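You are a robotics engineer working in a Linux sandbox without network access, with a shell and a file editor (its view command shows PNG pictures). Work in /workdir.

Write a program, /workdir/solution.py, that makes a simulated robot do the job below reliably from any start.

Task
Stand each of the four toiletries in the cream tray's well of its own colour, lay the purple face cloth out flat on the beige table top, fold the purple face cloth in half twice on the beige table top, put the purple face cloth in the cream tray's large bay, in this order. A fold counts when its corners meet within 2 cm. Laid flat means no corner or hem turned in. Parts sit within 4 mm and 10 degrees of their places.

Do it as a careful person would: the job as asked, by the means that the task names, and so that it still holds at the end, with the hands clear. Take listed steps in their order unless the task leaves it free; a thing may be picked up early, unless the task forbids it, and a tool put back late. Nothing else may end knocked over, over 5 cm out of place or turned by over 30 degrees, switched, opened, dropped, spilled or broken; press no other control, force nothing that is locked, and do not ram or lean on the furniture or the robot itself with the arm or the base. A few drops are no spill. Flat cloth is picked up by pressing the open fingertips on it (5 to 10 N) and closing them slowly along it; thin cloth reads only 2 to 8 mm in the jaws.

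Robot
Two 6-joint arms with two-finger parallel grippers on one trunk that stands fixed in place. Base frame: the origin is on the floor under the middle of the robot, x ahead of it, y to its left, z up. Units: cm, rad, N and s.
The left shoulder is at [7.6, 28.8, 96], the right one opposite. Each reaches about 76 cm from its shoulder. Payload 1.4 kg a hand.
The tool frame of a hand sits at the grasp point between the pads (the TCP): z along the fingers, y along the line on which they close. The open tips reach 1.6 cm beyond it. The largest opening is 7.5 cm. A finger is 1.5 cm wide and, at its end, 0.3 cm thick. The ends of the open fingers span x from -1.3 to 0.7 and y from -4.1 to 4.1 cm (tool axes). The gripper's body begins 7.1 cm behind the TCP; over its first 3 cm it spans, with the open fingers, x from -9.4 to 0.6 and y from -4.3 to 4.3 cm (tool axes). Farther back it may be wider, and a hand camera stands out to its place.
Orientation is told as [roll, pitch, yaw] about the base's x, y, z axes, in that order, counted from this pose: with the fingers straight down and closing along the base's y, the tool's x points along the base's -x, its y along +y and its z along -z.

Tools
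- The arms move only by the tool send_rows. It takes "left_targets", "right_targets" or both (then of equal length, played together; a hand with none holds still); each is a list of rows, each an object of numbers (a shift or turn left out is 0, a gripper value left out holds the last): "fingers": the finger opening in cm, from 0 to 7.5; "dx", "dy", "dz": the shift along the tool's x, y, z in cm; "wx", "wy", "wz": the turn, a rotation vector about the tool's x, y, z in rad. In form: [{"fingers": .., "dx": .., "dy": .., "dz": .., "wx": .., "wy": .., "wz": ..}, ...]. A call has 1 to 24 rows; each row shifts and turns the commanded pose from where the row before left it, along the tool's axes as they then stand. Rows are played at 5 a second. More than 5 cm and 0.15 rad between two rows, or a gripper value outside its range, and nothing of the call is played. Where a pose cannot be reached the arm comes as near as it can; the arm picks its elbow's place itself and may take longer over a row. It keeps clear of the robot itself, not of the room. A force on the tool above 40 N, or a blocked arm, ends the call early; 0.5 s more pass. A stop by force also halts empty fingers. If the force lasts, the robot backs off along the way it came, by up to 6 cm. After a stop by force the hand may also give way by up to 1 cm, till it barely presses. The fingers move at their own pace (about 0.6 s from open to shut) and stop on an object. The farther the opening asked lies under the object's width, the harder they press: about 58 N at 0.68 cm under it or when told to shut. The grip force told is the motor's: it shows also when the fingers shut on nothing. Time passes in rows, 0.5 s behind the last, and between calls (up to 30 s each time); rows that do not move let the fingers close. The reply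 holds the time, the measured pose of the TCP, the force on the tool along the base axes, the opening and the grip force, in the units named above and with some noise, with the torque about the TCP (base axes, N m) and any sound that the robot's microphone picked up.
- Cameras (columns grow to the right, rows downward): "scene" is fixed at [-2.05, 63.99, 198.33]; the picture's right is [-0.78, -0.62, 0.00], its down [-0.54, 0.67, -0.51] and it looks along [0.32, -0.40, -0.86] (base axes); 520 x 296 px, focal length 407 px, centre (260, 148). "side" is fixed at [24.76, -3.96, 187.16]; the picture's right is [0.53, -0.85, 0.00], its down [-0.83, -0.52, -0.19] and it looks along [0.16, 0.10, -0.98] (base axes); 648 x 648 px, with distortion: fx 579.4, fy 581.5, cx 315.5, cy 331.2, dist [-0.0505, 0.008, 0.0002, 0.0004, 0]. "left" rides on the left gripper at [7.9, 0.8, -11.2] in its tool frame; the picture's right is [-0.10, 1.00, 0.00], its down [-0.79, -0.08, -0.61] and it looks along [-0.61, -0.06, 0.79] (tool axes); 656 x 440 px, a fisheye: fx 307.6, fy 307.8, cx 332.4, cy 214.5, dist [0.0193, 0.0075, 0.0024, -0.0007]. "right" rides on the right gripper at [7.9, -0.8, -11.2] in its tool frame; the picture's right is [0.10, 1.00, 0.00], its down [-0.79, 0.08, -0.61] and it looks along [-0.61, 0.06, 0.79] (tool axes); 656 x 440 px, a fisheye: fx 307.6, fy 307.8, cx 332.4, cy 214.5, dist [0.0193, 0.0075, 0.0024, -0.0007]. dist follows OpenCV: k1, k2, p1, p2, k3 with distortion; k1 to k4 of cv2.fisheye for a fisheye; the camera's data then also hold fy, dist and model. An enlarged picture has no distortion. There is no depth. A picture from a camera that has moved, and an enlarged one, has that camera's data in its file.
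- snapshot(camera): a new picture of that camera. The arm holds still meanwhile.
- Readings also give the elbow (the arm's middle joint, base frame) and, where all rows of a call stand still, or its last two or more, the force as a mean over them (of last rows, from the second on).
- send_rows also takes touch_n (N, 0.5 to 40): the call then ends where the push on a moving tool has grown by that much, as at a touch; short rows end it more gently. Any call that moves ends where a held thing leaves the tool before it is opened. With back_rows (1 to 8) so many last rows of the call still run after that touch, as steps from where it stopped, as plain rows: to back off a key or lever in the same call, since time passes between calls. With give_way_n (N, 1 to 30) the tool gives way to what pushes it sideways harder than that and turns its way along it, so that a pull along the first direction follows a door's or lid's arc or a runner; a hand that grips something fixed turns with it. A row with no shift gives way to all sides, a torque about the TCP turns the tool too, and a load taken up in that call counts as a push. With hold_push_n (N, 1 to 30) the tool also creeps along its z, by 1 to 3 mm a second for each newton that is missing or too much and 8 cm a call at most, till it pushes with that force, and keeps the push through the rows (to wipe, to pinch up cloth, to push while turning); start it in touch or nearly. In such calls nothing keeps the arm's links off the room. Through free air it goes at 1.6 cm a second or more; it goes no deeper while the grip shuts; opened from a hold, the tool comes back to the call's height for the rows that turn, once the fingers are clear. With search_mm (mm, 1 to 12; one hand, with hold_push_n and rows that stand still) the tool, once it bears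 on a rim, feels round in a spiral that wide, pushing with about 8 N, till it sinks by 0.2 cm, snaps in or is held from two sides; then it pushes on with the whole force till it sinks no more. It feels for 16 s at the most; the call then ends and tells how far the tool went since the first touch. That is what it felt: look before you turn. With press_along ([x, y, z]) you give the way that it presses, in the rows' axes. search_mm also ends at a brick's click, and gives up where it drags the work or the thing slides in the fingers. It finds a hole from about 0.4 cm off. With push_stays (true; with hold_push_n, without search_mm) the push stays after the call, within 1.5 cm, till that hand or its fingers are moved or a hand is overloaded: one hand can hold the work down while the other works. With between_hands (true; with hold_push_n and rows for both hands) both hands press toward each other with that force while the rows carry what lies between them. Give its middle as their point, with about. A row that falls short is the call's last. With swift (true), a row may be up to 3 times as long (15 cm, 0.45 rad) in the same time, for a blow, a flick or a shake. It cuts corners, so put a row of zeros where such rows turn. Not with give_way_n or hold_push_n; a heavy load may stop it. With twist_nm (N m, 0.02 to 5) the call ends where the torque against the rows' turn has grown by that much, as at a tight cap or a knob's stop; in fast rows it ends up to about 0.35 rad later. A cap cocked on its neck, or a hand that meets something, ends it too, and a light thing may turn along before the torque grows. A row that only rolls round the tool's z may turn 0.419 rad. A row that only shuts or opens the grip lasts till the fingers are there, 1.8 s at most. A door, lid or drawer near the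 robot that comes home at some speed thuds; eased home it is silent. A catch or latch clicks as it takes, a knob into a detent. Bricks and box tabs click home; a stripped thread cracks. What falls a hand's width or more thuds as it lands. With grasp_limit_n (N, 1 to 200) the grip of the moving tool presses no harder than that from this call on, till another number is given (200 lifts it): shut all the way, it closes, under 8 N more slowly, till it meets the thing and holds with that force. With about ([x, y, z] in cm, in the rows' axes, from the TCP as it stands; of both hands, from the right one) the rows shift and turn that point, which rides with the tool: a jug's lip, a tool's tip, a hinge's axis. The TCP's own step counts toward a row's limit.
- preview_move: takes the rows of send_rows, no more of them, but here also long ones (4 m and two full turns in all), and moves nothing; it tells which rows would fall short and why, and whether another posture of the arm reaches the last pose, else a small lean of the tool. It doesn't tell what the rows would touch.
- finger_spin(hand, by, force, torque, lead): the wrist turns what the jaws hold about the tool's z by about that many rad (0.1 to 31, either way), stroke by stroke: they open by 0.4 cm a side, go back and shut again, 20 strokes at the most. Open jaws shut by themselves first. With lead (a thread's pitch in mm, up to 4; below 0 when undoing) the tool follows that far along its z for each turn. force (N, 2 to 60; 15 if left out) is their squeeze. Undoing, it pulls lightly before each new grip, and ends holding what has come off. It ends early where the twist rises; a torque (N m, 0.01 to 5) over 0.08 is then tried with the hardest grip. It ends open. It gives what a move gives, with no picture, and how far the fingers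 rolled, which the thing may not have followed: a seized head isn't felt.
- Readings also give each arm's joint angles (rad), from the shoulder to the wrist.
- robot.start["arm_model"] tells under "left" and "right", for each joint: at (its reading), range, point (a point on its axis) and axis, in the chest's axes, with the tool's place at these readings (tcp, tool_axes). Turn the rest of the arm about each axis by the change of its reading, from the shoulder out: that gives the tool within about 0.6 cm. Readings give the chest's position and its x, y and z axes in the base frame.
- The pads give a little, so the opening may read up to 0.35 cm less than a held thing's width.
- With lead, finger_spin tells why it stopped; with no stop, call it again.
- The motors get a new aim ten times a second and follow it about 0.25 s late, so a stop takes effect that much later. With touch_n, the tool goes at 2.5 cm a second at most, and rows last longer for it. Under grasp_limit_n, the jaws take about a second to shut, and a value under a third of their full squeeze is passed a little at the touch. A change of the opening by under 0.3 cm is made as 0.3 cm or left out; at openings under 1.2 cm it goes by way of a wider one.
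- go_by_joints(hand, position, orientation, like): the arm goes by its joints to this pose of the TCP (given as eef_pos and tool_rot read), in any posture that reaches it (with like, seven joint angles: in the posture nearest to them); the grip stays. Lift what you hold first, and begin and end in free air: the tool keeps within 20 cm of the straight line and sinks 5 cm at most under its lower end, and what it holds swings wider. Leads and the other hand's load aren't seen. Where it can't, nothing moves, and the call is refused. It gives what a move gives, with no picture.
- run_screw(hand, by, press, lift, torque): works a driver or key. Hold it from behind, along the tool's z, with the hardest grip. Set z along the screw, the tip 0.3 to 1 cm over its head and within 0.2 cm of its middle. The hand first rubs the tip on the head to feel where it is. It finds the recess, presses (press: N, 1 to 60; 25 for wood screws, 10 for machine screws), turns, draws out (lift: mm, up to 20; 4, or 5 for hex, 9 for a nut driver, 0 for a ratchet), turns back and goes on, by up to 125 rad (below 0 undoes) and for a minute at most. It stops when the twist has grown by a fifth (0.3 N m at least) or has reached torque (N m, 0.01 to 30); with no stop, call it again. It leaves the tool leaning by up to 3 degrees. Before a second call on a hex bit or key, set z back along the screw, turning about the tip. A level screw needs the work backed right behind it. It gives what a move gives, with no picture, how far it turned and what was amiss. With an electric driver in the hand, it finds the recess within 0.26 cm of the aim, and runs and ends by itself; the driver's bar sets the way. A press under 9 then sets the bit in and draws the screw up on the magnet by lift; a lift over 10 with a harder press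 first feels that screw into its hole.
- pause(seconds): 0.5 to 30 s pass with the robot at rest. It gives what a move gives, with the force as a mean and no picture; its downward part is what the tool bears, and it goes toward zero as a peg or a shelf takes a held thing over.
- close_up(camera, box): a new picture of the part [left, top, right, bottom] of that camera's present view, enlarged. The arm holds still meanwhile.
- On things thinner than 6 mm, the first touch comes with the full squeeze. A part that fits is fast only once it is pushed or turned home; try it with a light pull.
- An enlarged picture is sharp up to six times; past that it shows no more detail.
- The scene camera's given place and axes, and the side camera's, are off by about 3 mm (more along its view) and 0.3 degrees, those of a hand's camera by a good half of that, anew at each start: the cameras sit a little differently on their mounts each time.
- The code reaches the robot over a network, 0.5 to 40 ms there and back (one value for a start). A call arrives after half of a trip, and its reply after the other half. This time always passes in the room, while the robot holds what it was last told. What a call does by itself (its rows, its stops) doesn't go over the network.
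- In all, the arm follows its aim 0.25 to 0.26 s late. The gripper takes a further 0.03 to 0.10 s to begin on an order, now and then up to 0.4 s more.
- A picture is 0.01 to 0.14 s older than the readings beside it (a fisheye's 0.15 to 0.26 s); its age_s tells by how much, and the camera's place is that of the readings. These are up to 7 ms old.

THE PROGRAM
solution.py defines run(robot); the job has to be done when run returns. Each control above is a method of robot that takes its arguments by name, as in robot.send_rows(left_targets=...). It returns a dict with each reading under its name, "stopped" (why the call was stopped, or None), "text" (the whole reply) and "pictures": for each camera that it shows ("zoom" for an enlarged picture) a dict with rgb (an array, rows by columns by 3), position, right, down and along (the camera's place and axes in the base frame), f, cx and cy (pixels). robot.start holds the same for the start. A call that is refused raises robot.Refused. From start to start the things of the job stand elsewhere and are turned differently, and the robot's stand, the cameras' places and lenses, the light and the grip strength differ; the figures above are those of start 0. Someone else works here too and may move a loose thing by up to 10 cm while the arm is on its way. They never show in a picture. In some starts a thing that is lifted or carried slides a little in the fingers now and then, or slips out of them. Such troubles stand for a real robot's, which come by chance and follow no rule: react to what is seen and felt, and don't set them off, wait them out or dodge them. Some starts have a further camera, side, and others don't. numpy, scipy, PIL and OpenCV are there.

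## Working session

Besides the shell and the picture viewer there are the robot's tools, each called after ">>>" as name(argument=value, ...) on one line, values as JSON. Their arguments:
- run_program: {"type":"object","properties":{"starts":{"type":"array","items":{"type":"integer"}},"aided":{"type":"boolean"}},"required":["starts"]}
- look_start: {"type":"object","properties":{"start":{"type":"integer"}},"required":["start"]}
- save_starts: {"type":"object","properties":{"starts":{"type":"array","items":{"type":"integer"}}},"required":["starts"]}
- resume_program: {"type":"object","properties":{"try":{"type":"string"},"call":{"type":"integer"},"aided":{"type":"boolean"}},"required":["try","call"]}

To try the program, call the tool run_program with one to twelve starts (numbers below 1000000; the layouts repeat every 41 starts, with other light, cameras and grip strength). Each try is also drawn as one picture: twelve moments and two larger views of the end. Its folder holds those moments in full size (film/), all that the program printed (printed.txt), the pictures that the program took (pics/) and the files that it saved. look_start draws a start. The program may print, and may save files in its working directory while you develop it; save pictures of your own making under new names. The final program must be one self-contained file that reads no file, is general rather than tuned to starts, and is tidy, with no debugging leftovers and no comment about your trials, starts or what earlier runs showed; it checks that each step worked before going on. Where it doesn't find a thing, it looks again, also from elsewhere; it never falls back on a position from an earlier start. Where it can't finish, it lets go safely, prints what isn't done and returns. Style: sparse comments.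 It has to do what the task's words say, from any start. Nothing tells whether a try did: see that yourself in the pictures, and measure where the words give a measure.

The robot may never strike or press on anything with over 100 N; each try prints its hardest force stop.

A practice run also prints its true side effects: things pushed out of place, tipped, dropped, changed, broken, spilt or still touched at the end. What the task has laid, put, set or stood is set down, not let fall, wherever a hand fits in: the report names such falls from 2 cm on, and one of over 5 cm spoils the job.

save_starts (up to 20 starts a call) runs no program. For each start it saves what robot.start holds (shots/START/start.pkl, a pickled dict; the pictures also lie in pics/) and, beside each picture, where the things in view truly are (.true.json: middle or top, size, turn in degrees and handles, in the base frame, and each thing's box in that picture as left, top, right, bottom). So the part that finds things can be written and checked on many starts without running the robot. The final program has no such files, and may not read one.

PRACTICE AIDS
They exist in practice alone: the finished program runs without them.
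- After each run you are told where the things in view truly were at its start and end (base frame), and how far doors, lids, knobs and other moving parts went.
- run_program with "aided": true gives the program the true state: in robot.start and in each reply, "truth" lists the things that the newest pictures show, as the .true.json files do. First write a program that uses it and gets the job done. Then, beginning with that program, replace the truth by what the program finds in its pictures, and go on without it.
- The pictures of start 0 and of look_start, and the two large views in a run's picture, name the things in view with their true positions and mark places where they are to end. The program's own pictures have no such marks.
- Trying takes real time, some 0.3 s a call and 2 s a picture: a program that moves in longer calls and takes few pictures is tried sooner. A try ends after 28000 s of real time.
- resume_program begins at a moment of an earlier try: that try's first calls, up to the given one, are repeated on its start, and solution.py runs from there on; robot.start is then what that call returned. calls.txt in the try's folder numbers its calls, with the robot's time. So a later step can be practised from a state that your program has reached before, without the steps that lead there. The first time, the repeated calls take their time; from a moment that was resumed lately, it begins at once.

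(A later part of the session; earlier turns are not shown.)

View /workdir/view/m.png

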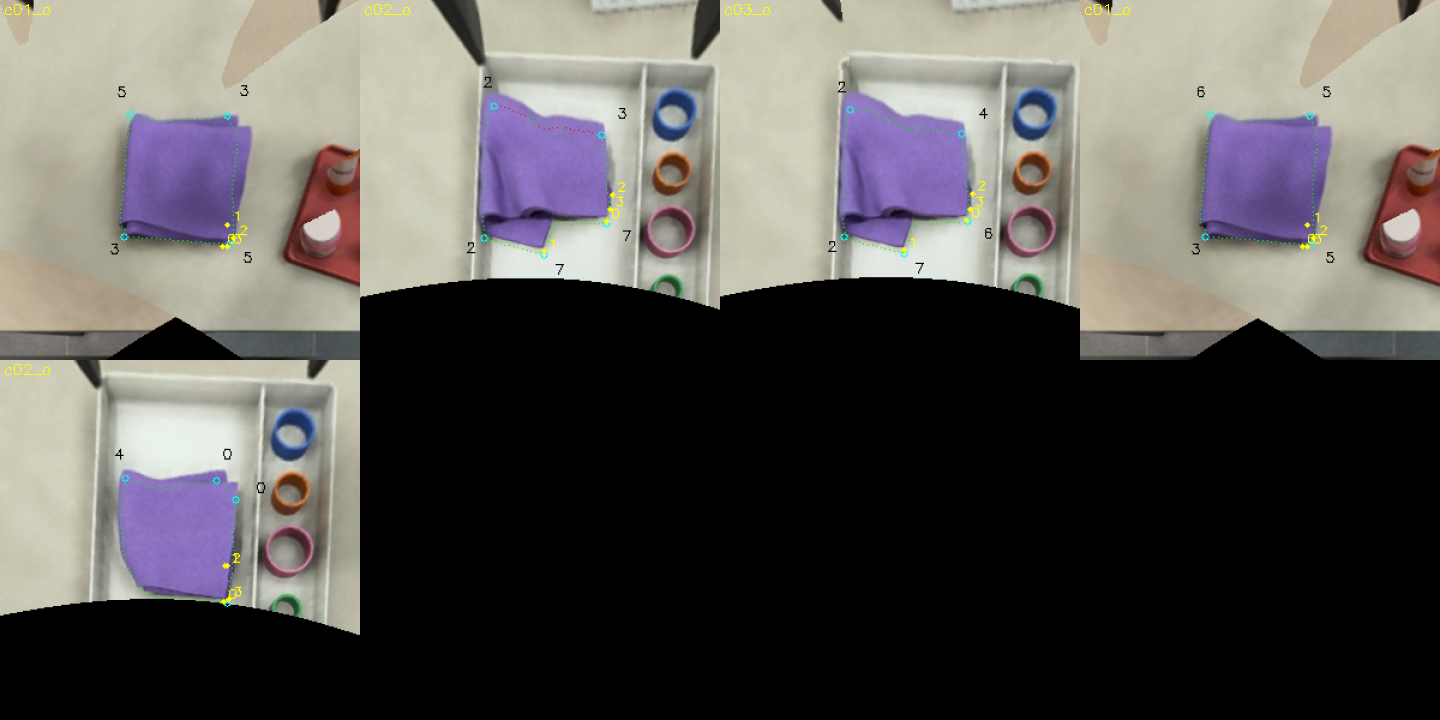

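```bash
cd /workdir && wc -l src/*.py && cat mk.sh && cat src/k_fold.py
```

```text
   166 src/a_geo.py
   146 src/b_view.py
   370 src/c_world.py
   143 src/d_find.py
   189 src/e_arm.py
   175 src/f_bot.py
   340 src/g_toiletries.py
   111 src/h_outline.py
   276 src/i_hands.py
   137 src/j_cloth.py
   163 src/k_fold.py
   203 src/l_job.py
    26 src/m_run.py
   209 src/x_trace.py
    24 src/y_bottles.py
    39 src/y_flat.py
   124 src/y_fold.py
    14 src/y_full.py
    42 src/y_lab.py
  2897 total
#!/bin/bash
cd /workdir; cat src/[a-w]_*.py src/x_trace.py "$@" > solution.py; python3 -m py_compile solution.py && wc -l solution.py


def near_and_far(corners):
    """A rectangle's corners as [[near left, near right], [far left, far right]]."""
    pairs = corners[np.argsort(corners[:, 0])].reshape(2, 2, 2)
    return np.array([pair[np.argsort(-pair[:, 1])] for pair in pairs])


class Folder:
    """Folds the flat cloth toward the robot, then sideways, and carries it to the bay."""
    INSET, OFFSET, WIDE = 2.3, -0.6, 3.75
    # The second fold shortens the outer layer. The first makes up for half of that by pinching askew, which shifts its layers sideways.
    TWIST = rad([-20, 20])
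    HANG = [(-19, 91.5), (-12.5, 84.7), (-7, 79.7), (-2, 76.7), (0, 76.0)]
    # The second fold: its radius, its distance from the lower hems when the hems meet, and the fingertips' last height.
    RADIUS, LOWER, LAST = 1.9, 15.1, 76.8
    GRIP, BEFORE, NEARER = 7.2, 6.0, 1.1
    ARCH = [(0.05, 77.2), (0.2, 81.5), (0.4, 85), (0.58, 86), (0.78, 84.5), (0.92, 81.5), (1, LAST + 2.5)]
    LIFT = [(0.5, 78), (2, 83), (4, 90)]
    LAY = [(7, 89.4), (6, 84.4), (3, 80), (1, 77.4), (0, 76.2)]

    def __init__(self, hands):
        self.hands, self.bot, self.world = hands, hands.bot, hands.world

    def first_fold_plan(self, outline, place):
        """({arm: (place to pinch, tool axes)}, the cloth's corners, the fold's last pose, the side to lift next);
        None if the cloth lies unhandily."""
        hands, corners = self.hands, near_and_far(outline.box()[0])
        middles = corners.mean(0)
        ahead, half = -left_of(unit(middles[0] - middles[1])), norm(middles[0] - middles[1]) / 2 - self.INSET
        plans = []
        for x, side in itertools.product((45.5, 44.0, 42.5), (0, 1)):
            if side == 0 and any(plan[0] < 3 for plan in plans):
                break
            end, closing, options = np.array([x, place[1], 0.0]), bearing(ahead) + self.TWIST[side], []
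            for arm, outward in zip(self.bot.arms, (1, -1)):
                xy = middles.mean(0) + outward * half * left_of(ahead) + self.OFFSET * ahead
                options.append([])
                for face in (1, -1):
                    cost = hands.leans(arm, xy, toward(closing), face, [(0, 74.5, 0, self.WIDE), (0, 81, 0, self.WIDE)])
                    cost += hands.leans(arm, placed(end, [0, outward * half]), toward(end[2]), face, [(s, z, 0, self.WIDE) for s, z in self.HANG[::2]])
                    options[-1] += [(c, xy, tool(closing + face * np.pi / 2, lean)) for c, lean in zip(cost, LEANS) if np.isfinite(c)]
            for pair in sorted(itertools.product(*options), key=lambda pair: pair[0][0] + pair[1][0]):
                spots = {arm: option[1:] for arm, option in zip(self.bot.arms, pair)}
                if hands.apart({arm: by_tip(lifted(xy, 75), R) for arm, (xy, R) in spots.items()}) > 4.0:
                    folded = placed(end, np.array([[-14, 14.7], [-14, -14.7], [1, -14.7], [1, 14.7]]))
                    cost = min((plan[0] for plan in self.second_fold_plans(folded, side)), default=9)
                    plans.append((cost + 0.2 * (pair[0][0] + pair[1][0]), spots, corners, end, side))
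                    break
        return min(plans, key=lambda plan: plan[0])[1:] if plans else None

    def first_fold(self, spots, corners, end, side):
        """Lifts the cloth by the middles of two hems, so that it hangs double, and lays it down so."""
        bot, hands = self.bot, self.hands
        ahead, views = unit((corners[1] - corners[0]).sum(0)), hands.hover(spots)
        for k, arm in enumerate(bot.arms):
            (near, far), inward = corners[:, k], (2 * k - 1) * left_of(ahead)
            shifts = [hem_shift(views[arm], xy, way) for xy, way in ((near + 5.5 * inward, ahead), (far + 5.5 * inward, -ahead), ((near + far) / 2, inward))]
            a, b, c = (shift or 0.0 for shift in shifts)
            trace('middle', bot, arm.name, shifts)
            if shifts.count(None) > 1 or abs(a + b) > 1.5:
                raise Trouble('the cloth has shifted')
            spots[arm] = (near + far) / 2 + ((a - b) / 2 + self.OFFSET) * ahead + (c + self.INSET) * inward, spots[arm][1]
        trace('mid', bot, spots, ahead)
        if hands.close_on(spots, self.WIDE):
            raise Trouble('the fingers catch no cloth')
        trace('mid', bot, spots, ahead)
        start = np.r_[(bot.left.tip + bot.right.tip)[:2] / 2, bearing(bot.left.tip - bot.right.tip) - np.pi / 2]
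        half = norm(bot.left.tip - bot.right.tip) / 2 + 0.2

        def through(stops):
            return {arm: [by_tip(lifted(placed(pose, [s, outward * half]), z), turn((pose[2] - start[2] - self.TWIST[side]) * UP) @ spots[arm][1])
                          for pose, s, z in stops] for arm, outward in zip(bot.arms, (1, -1))}

        hands.carry(through([(start, 0, 78), (start, 0, self.HANG[0][1]), (end, *self.HANG[0])]), rest=3)
        hands.carry(through([(end, *stop) for stop in self.HANG[1:]]), 2.0, rest=1)
        bot.grip(bot.arms, 5.0)
        bot.rise({arm: arm.pose[0][2] + 7 for arm in bot.arms}, step=2.5)

    def second_fold_plans(self, corners, side):
        """(cost, arm, place on the hem to lift, way to the other hem, that hem's corners, tool axes), the best first."""
        hands, plans = self.hands, []
        start, end = near_and_far(corners).transpose(1, 0, 2)[[side, 1 - side]]
        pin, opening, rolls = hands.SCOOPS[2]
        edge, way = start[0] + self.GRIP * unit(start[1] - start[0]), unit((end - start).sum(0))
        for arm in self.bot.arms:
            for cost, R in hands.edge_axes(arm, [(edge + (pin - opening / 2) * way, way)], opening, rolls[0]):
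                last = hands.reaching(arm, lifted(end.mean(0) - 3 * way, 76.8), facing(R))
                if last and math.cos(facing(R)) > 0 and arm.room(*last, 6.0) > 0.2:
                    plans.append((cost + math.acos(min(-last[1][2, 2], 1)), arm, edge, way, end, R))
        stowing = self.stow_plans(np.r_[end, ((start + end) / 2)[::-1]], end[0]) if plans else []
        return sorted([(cost + (0.5 * stowing[0][0] if stowing else 3), *rest) for cost, *rest in plans], key=lambda plan: plan[0])

    def second_fold(self, plan):
        """Carries one short hem over to the other in an arch, and comes again till the fold lies midway."""
        bot, hands = self.bot, self.hands
        _, arm, edge, way, end, R = plan
        bot.make_way(arm, edge, end[0])
        hands.scoop(arm, edge, way, R, 2)
        start, yaw, along = arm.tip[:2], facing(arm.pose[1]), unit(end[1] - end[0])
        goal, arch = end[0] + (self.GRIP - self.NEARER) * along - self.BEFORE * way, self.ARCH

        def through(stops):
            return {arm: [hands.carrying(arm, lifted(start + t * (goal - start), z), yaw) for t, z in stops]}

        for attempt in range(4):
            hands.carry(through(arch), rest=2)
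            length = lower_length(bot.look(arm), end[0], -way, along, self.RADIUS)
            trace('lower', bot, {arm: length}, {arm: (arm.tip[:2] - end[0]) @ -way})
            excess = 0.0 if length is None else length - self.LOWER
            if abs(excess) < 0.4 or attempt == 3:
                break
            goal = goal + np.clip(1.5 * excess, -3, 3) * way
            arch = [(0.85, 82), (0.6, 85), *self.ARCH[2:]] if excess < 0 else self.ARCH[-2:]
        hands.carry(through([(1, self.LAST)]), rest=1)
        hands.slip_out(arm, 3 * way, 6.0)

    def stow_plans(self, corners, open_corner):
        """(cost, arm, place on an open hem, inward, tool axes, the same for the bay with the hand's roll there), the best first."""
        hands, kit, plans = self.hands, self.world.pose('kit'), []
        pin, opening, rolls = hands.SCOOPS[4]
        k, centre, bay = norm(corners - open_corner).argmin(), corners.mean(0), placed(kit, [BAY_X, 0])
        arms = [arm for arm in self.bot.arms if norm(bay - arm.kin.base) < 62]
        for arm, j, side in itertools.product(arms, (k - 1, (k + 1) % 4), (1, -1)):
            along = unit(corners[j] - corners[k])
            edge = corners[k] + 6.5 * along
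            inward = left_of(along) * np.sign(left_of(along) @ (centre - edge))
            stops = [(pin - opening / 2, z, rolls[0], opening) for z in (75.5, 81)] + [(pin + s, z, rolls[1], 1) for s, z in self.LIFT]
            taking = hands.leans(arm, edge, inward, side, stops)
            for quarter, roll in itertools.product((1, -1), rad([30, 20, 10])) if np.isfinite(taking).any() else ():
                body = toward(kit[2] + quarter * np.pi / 2)
                end = bay - 1.3 * body - (centre - edge) @ left_of(inward) * left_of(body)
                laying = hands.leans(arm, end, body, side, [(s, z, roll, 3) for s, z in self.LAY[::2] + [(-6, 76.6), (-6, 81)]])
                cost = taking[:, None] + laying + np.abs(LEANS[:, None] - LEANS) + 3 * (rolls[1] - roll) + 0.5 * (abs(inward[0]) < 0.7)
                if np.isfinite(cost.min()):
                    R, bay_R = (tool(bearing(way) + side * np.pi / 2, LEANS[i]) for way, i in zip((inward, body), divmod(cost.argmin(), len(LEANS))))
                    plans.append((cost.min(), arm, edge, inward, R, end, body, rolled(bay_R, body, roll)))
        return sorted(plans, key=lambda plan: plan[0])

    def stow(self, plan):
        """Carries the stack by an open hem, lays it out along the bay and strokes that hem flat."""
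        bot, hands, kit = self.bot, self.hands, self.world.pose('kit')
        _, arm, edge, inward, R, end, body, bay_R = plan

        def along(xy, way, axes, stops):
            return [by_tip(lifted(xy + s * way, z), axes) for s, z in stops]

        bot.make_way(arm, edge, end)
        hands.scoop(arm, edge, inward, R, 4)
        lift = along(arm.tip[:2], inward, rolled(R, inward, hands.SCOOPS[4][2][1]), self.LIFT)
        up, down = (arm.column(arm.kin.inverse(*pose)[0], np.array([95, 98, 101])) for pose in (lift[-1], *along(end, body, bay_R, self.LAY[:1])))
        over = np.linspace(up[-1], down[-1], 12)
        hands.carry({arm: lift + list(zip(*arm.kin.forward(np.r_[up[:-1], over])[:2]))}, 3.0, 2)
        bot.look(arm)
        moved = self.world.pose('kit')
        shift, turned = placed(moved, within(kit, end)) - end, wrap(moved[2] - kit[2])
        end, body, bay_R = end + shift, toward(bearing(body) + turned), turn(turned * UP) @ bay_R
        down = [(p + lifted(shift, 0), axes) for p, axes in zip(*arm.kin.forward(down[::-1])[:2])]
        hands.carry({arm: down + along(end, body, bay_R, self.LAY)}, 2.0, 1)
        trace('laid', bot, {arm: end})
        bot.play({arm: along(end, body, bay_R, [(-1, 76.3)])}, fingers=3.0, rest=2)
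        bot.play({arm: along(end, body, bay_R, [(-3.5, 76.5), (-6, 76.7)])}, step=1.5)
        bot.rise({arm: arm.pose[0][2] + 7}, step=2.5)
```

```bash
cd /workdir && cat src/i_hands.py
```

```text
LEANS = rad(np.arange(-15, 41, 5))


def awkwardness(lean, gap):
    """What it costs a hand on the table top to lean so and to have only this much room."""
    return np.where(gap > 0.1, np.maximum(lean, -3 * lean) + 0.5 / (np.clip(gap, 0.1, 1.5) + 0.3), np.inf)


def aimed(heading, lean, yaw):
    """Fingers leaning toward `heading`, and turned about themselves to face `yaw`."""
    return tool(heading, lean) @ turn(np.asarray(heading - yaw)[..., None] * UP)


def rolled(R, inward, roll):
    """Tool axes tipped so that the fingers point `inward` by this angle."""
    return turn(-roll * lifted(left_of(inward), 0)) @ R


def yielding(arm, xy, depth):
    """How far the soft arm slides outward when it is aimed `depth` under the table top."""
    return 0.022 * depth * (norm(xy - arm.kin.base) - 20) * unit(xy - arm.kin.base)


class ClothHands:
    """Looks at the cloth, pinches it, carries it and lets it go."""
    OPEN, EMPTY = 3.5, 0.135
    # layers: how far in they are pinned, the opening, the hand's roll before and after
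    SCOOPS = {2: (3.0, 5.0, rad([8, 14])), 4: (4.4, 6.0, rad([20, 30]))}

    def __init__(self, bot):
        self.bot, self.world = bot, bot.world

    def viewpoint(self, arm, centre, aside):
        """(cost, pose) from which this hand's camera takes in the cloth about `centre`."""
        side = np.sign(arm.kin.base[1])
        back, shift, yaw, lean = (a.ravel() for a in np.meshgrid([22, 18, 27, 33], np.array([0, 6, 13, -6]), rad([0, 20, 40, -15]), rad([20, 30])))
        yaw = -side * (yaw + 0.012 * aside)
        R = tool(yaw, lean)
        eye = centre + np.c_[-back, side * (aside + shift)]
        p = lifted(eye, 101.0) - (R @ CAMERA) * [1, 1, 0]
        cost = np.abs(back - 22 - 25 * (lean - 0.35)) / 10 + np.abs(shift) / 10 + np.abs(yaw - bearing(centre - eye) * 0.4) + lean
        cost[(arm.room(p, R, self.OPEN, elbow=0.7) < 2) | (norm(p[:, :2] - arm.kin.base) < 17)] = np.inf
        return cost.min(), (p[cost.argmin()], R[cost.argmin()])

    def observe(self, centre, z):
        """The cloth's whole outline at the height z, looked for about `centre`; None if it is not there."""
        bot, views, target = self.bot, [], centre
        for aside in (17, 22, 13):
            options = {arm: self.viewpoint(arm, target, aside) for arm in bot.arms}
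            if max(cost for cost, _ in options.values()) > 2.2:
                arm = min(bot.arms, key=lambda a: norm(target - a.kin.base))
                options = {arm: self.viewpoint(arm, target, 14 - aside)}
                if not np.isfinite(options[arm][0]):
                    options[arm] = 0, bot.lookout(arm, target, ahead=aside)
                bot.make_way(arm, options[arm][1][0])
            bot.go({arm: pose for arm, (_, pose) in options.items()}, fingers=7.5, rest=2)
            views += [bot.look(arm) for arm in options]
            outline = Outline(views, centre, z=z)
            if not outline.found:
                return None
            trace('outline', bot, outline)
            if outline.seen.mean() > 0.93:
                break
            centre = outline.centre
            target = (centre + outline.ring[~outline.seen].mean(0)) / 2
        return outline

    def pinch_axes(self, arm, xy, yaw=None, low=74.5):
        """(cost, tool axes) for a pinch at `xy` with both fingertips level, facing `yaw` or the reverse if possible."""
        heading = arm.heading(xy)
        wanted = heading if yaw is None else heading + wrap(yaw - heading, np.pi)
        yaws, leans = (a.ravel() for a in np.meshgrid(wanted + rad([0, -12, 12, -25, 25, -45, 45, -70, 70]), LEANS))
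        R = tool(yaws, leans)
        gap = np.min([arm.room(*by_tip(lifted(xy, z), R), self.OPEN, elbow=elbow) for z, elbow in ((low, 1.0), (81, 0.8))], 0)
        cost = awkwardness(leans, gap) + np.abs(yaws - wanted) - 0.28
        return cost.min(), R[cost.argmin()]

    def edge_axes(self, arm, spots, opening, roll=0.0, ignore=()):
        """(cost, level tool axes at the first spot) for each of the two ways to close across an edge
        that passes through the spots, [(xy, inward), ...]."""
        turns, leans = np.meshgrid([np.pi / 2, -np.pi / 2], LEANS)
        gap, low = 9.0, 74.5 + opening / 2 * math.sin(roll)
        for xy, inward in spots:
            R = rolled(tool(bearing(inward) + turns, leans), inward, roll)
            for z, elbow in ((low, 1.0), (81, 0.8)):
                gap = np.minimum(gap, arm.room(*by_tip(lifted(xy, z), R), opening, ignore, elbow))
        yaws = bearing(spots[0][1]) + turns
        cost = awkwardness(leans, gap) + 0.25 * np.abs(wrap(yaws - arm.heading(spots[0][0])))
        return [(cost[k, j], tool(yaws[k, j], leans[k, j])) for j, k in enumerate(cost.argmin(0)) if np.isfinite(cost[k, j])]

    def leans(self, arm, xy, inward, side, stops):
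        """What each of the LEANS costs a hand that closes across a hem and passes the stops, (way inward, height, roll, opening)."""
        yaw, gap = bearing(inward) + side * np.pi / 2, np.full(len(LEANS), 9.0)
        for s, z, roll, opening in stops:
            if gap.max() > 0.1:
                pose = by_tip(lifted(xy + s * inward, z), rolled(tool(yaw, LEANS), inward, roll))
                gap = np.minimum(gap, arm.room(*pose, opening, elbow=1.0 if z < 80 else 0.8))
        return awkwardness(LEANS, gap) + 0.15 * abs(wrap(yaw - arm.heading(xy)))

    def peek_pose(self, arm, corner, outward, slant=0.3):
        """(cost, pose) from which the hand's camera sees a corner closely and from outside, `slant` off the vertical."""
        swing, away, lean, z = (a.ravel() for a in np.meshgrid(rad([0, -15, 15, -30, 30, -45, 45, -70, 70]), [3, 0, 6, -2.3], rad([0, 12, 24]), [81.0, 84, 88]))
        yaw = bearing(-outward) + swing
        p, R = by_tip(lifted(corner - away[:, None] * toward(yaw), z), tool(yaw, lean))
        eye = p + R @ CAMERA - lifted(corner, TABLE_Z + 1)
        cost = np.abs(swing) + 2 * np.abs(np.arctan2(norm(eye[:, :2]), eye[:, 2]) - slant) + (z - 81) / 15 + 0.3 * lean
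        cost[arm.room(p, R, 7.5, flying=True) < 1] = np.inf
        return cost.min(), (p[cost.argmin()], R[cost.argmin()])

    def peek(self, corners):
        """Enlarged views of corners, [(xy, outward), ...]."""
        bot, views = self.bot, []
        choices = [min(((*self.peek_pose(arm, *corner), arm) for arm in bot.arms), key=lambda choice: choice[0]) for corner in corners]
        if not all(np.isfinite(cost) for cost, _, _ in choices):
            raise Trouble('a corner cannot be looked at')
        together = len({arm for _, _, arm in choices}) == 2
        if together:
            bot.go({arm: pose for _, pose, arm in choices}, fingers=7.5, rest=2)
        for (xy, outward), (_, pose, arm) in zip(corners, choices):
            if not together:
                bot.make_way(arm, xy)
                bot.go({arm: pose}, fingers=7.5, rest=2)
            views.append(bot.enlarge(arm, lifted(xy - 2 * outward, TABLE_Z + 1), 6.0))
            trace('peek', bot, views[-1], xy, outward)
        return views

    def apart(self, poses):
        """The clearance between the two hands at these poses."""
        (a, ra), (b, rb) = (arm.balls(arm.kin.inverse(p, R)[0], self.OPEN) for arm, (p, R) in poses.items())
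        return (norm(a[:, None] - b) - ra[:, None] - rb).min()

    def hover(self, spots, opening=7.5):
        """Takes the hands over their spots, {arm: (xy, tool axes)}, and gives their views."""
        bot = self.bot
        goals = {arm: by_tip(lifted(xy, 81.0), R) for arm, (xy, R) in spots.items()}
        if len(goals) == 1:
            bot.make_way(*goals.keys(), *(g[0] for g in goals.values()))
        if any(arm.room(*pose, opening) < 0.5 for arm, pose in goals.items()):
            opening = self.OPEN
        bot.go(goals, fingers=opening, rest=2)
        return {arm: bot.look(arm) for arm in goals}

    def close_on(self, spots, opening=OPEN, lightly=0.0):
        """Presses the open fingertips on the cloth and shuts them. Gives the hands that caught nothing."""
        bot = self.bot
        depths = {arm: min(1.7, 1.7 * (norm(xy - arm.kin.base) / 45) ** 2 - lightly) if lightly else 1.7 for arm, (xy, _) in spots.items()}
        bot.play({arm: [by_tip(lifted(xy, 77.0), R)] for arm, (xy, R) in spots.items()}, step=2.5, fingers=opening, rest=1)
        bot.play({arm: [by_tip(lifted(xy, 75.2), R), by_tip(lifted(xy, 74.3), R), by_tip(lifted(xy - yielding(arm, xy, depths[arm]), TABLE_Z - depths[arm]), R)]
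                  for arm, (xy, R) in spots.items()}, step=1.5, rest=1, press=True)
        bot.grip(spots, 0.0)
        trace('pinch', bot, spots)
        return [arm for arm in spots if arm.opening < self.EMPTY]

    def pinch(self, corners, inset=2.0, lightly=0.0):
        """Pinches the cloth at its corners, {arm: (corner, tool axes)}. Gives the corners as they were last seen."""
        bot, todo, corners = self.bot, list(corners), dict(corners)
        for attempt in range(4):
            spots = {arm: (corners[arm][0].at + inset * corners[arm][0].inward, corners[arm][1]) for arm in todo}
            if attempt:
                bot.grip(todo, self.OPEN)
                bot.rise({arm: arm.pose[0][2] + 6.5 for arm in todo})
                for arm, (xy, R) in spots.items():
                    spots[arm] = xy, self.along_weave(arm, corners[arm][0], xy, R)
                    bot.play({arm: [by_tip(lifted(xy, 81.0), spots[arm][1])]}, fingers=7.5, rest=2)
            views = {arm: bot.look(arm) for arm in todo} if attempt else self.hover(spots)
            for arm, view in views.items():
                old, R = corners[arm][0], spots[arm][1]
                close = Outline([view], old.at, 16)
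                corner = close.nearest(old.at, 3.0) if close.found else None
                trace('close', bot, arm, close, old, corner)
                if corner is None and not (close.found and norm(close.ring - old.at).min() < 1.5):
                    raise Trouble('the cloth has shifted')
                corners[arm] = corner or old, R
                spots[arm] = corners[arm][0].at + (inset + 0.3 * attempt) * corners[arm][0].inward, R
            todo = self.close_on(spots, lightly=lightly * (attempt < 2))
            if not todo:
                return {arm: corner for arm, (corner, _) in corners.items()}
        raise Trouble('the fingers catch no cloth')

    def along_weave(self, arm, corner, xy, R):
        """Other axes than R that close along an edge of the corner, as the cloth pleats best that way; R if there are none."""
        other = self.bot.other(arm)
        for edge in sorted(corner.edges, key=lambda edge: abs(abs(wrap(bearing(edge) - facing(R), np.pi)) - 1.0)):
            cost, axes = self.pinch_axes(arm, xy, bearing(edge))
            if np.isfinite(cost) and self.apart({arm: by_tip(lifted(xy, 76), axes), other: other.pose}) > 3:
                return axes
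        return R

    def scoop(self, arm, edge, inward, R, layers):
        """Takes hold of all layers at a hem: one finger pins them while the other comes in along the table top."""
        bot, depth, (pin, opening, rolls) = self.bot, 1.5, self.SCOOPS[layers]
        view = self.hover({arm: (edge + (pin - opening / 2) * inward, rolled(R, inward, rolls[0]))})[arm]
        shift = hem_shift(view, edge, inward)
        if shift is None:
            raise Trouble('the cloth has shifted')

        def pose(width, z):
            roll = math.asin(min(opening * math.sin(rolls[0]) / max(width, 1), math.sin(rolls[1])))
            xy = edge + (shift + pin - width / 2) * inward
            return by_tip(lifted(xy - yielding(arm, xy, max(TABLE_Z - z, 0)), z + max(width, 1) / 2 * math.sin(roll)), rolled(R, inward, roll))

        widths = np.linspace(opening, 0, 9)
        bot.play({arm: [pose(opening, 78.2)]}, step=2.5, fingers=opening, rest=1)
        done = (bot.play({arm: [pose(opening, z) for z in (75.4, 74.4, TABLE_Z - depth)]}, step=1.5, rest=1, press=True)
                and bot.play({arm: [pose(w, TABLE_Z - depth) for w in widths[1:]]}, fingers=widths, rest=3, press=True))
        trace('scoop', bot, {arm: (edge + shift * inward, inward, R)})
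        if not done or not 0.3 < arm.opening < 2.5:
            self.slip_out(arm, -2 * inward, opening)
            raise Trouble('the fingers did not get all layers')

    def reaching(self, arm, tip, yaw):
        """The pose with the fingertips at `tip`, facing `yaw`, that leans the least; None if there is none."""
        heading, leans = arm.heading(tip), np.arange(0, 1.0, 0.03)
        p, R = by_tip(tip, aimed(heading, leans, heading + np.clip(wrap(yaw - heading), -1.85, 1.85)))
        q, margin = arm.kin.inverse(p, R)
        good = (margin > 0.16) & (q[:, 2] > (0.95 if tip[2] < 80 else 0.8))
        return (p[good.argmax()], R[good.argmax()]) if good.any() else None

    def carrying(self, arm, tip, yaw):
        """Like `reaching`, but gives up some of the yaw or of the distance where need be."""
        tip, heading = np.asarray(tip, float), arm.heading(tip)
        for short, share in itertools.product(np.arange(0, 7.0), (1, 0.6, 0)):
            pose = self.reaching(arm, tip - lifted(short * toward(heading), 0), heading + share * wrap(yaw - heading))
            if pose:
                return pose
        raise Trouble(f'the {arm.name} hand does not reach that far')

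    def carry(self, ways, step=2.5, rest=0):
        """Moves hands that hold cloth through their poses, {arm: [pose, ...]}."""
        for _ in range(4):
            if self.bot.play(ways, step=step, rest=rest, press=True) or any(arm.opening < self.EMPTY for arm in ways):
                break
            if self.bot.forced:
                raise Trouble(f'stopped with the cloth: {self.bot.stopped}')
            done = min(np.argmin([norm(p - arm.pose[0]) for p, _ in way]) for arm, way in ways.items())
            ways = {arm: way[min(done + ('short' in self.bot.stopped), len(way) - 1):] for arm, way in ways.items()}
        if any(arm.opening < self.EMPTY for arm in ways):
            raise Trouble('the cloth has left the fingers')

    def release(self, arms):
        self.bot.grip(arms, self.OPEN)
        self.bot.rise({arm: arm.pose[0][2] + 7 for arm in arms}, step=2.5)

    def slip_out(self, arm, way, opening):
        """Lets go of a scooped hem, drawing the lower finger from under it."""
        self.bot.move(arm, arm.pose[0] + lifted(way, 0), fingers=opening, rest=2)
        self.bot.rise({arm: arm.pose[0][2] + 7}, step=2.5)

    def slide(self, xy, way, top):
        """Presses the open fingertips on a stack of this height and slides it along."""
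        bot = self.bot
        cost, R, arm = min(((*self.pinch_axes(arm, xy, bearing(way), top), arm) for arm in bot.arms), key=lambda option: option[0])
        if not np.isfinite(cost):
            raise Trouble('the cloth cannot be reached')
        self.hover({arm: (xy, R)})
        stops = [(xy, top + 1.5), (xy, top - 2.0), (xy + way, top - 2.0)]
        bot.play({arm: [by_tip(lifted(at, z), R) for at, z in stops]}, step=1.0, fingers=self.OPEN, rest=2)
        bot.rise({arm: arm.pose[0][2] + 7}, step=2.5)

    def let_go(self):
        """Lays down whatever a failed step has left in the fingers."""
        arms = [arm for arm in self.bot.arms if arm.opening < 2.0]
        holding = [arm for arm in arms if arm.opening >= self.EMPTY and arm.tip[2] > 79]
        ways = {}
        for arm in holding:
            for z in (76.0, 80.0, 88.0):
                pose = self.reaching(arm, lifted([max(arm.tip[0] - 0.4 * (arm.tip[2] - z), 31), arm.tip[1]], z), facing(arm.pose[1]))
                if pose and arm.room(*pose, self.OPEN) > 0.3:
                    ways[arm] = [pose]
                    break
        if ways:
            self.bot.play(ways, step=2.5)
        if arms:
            self.release(arms)
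```

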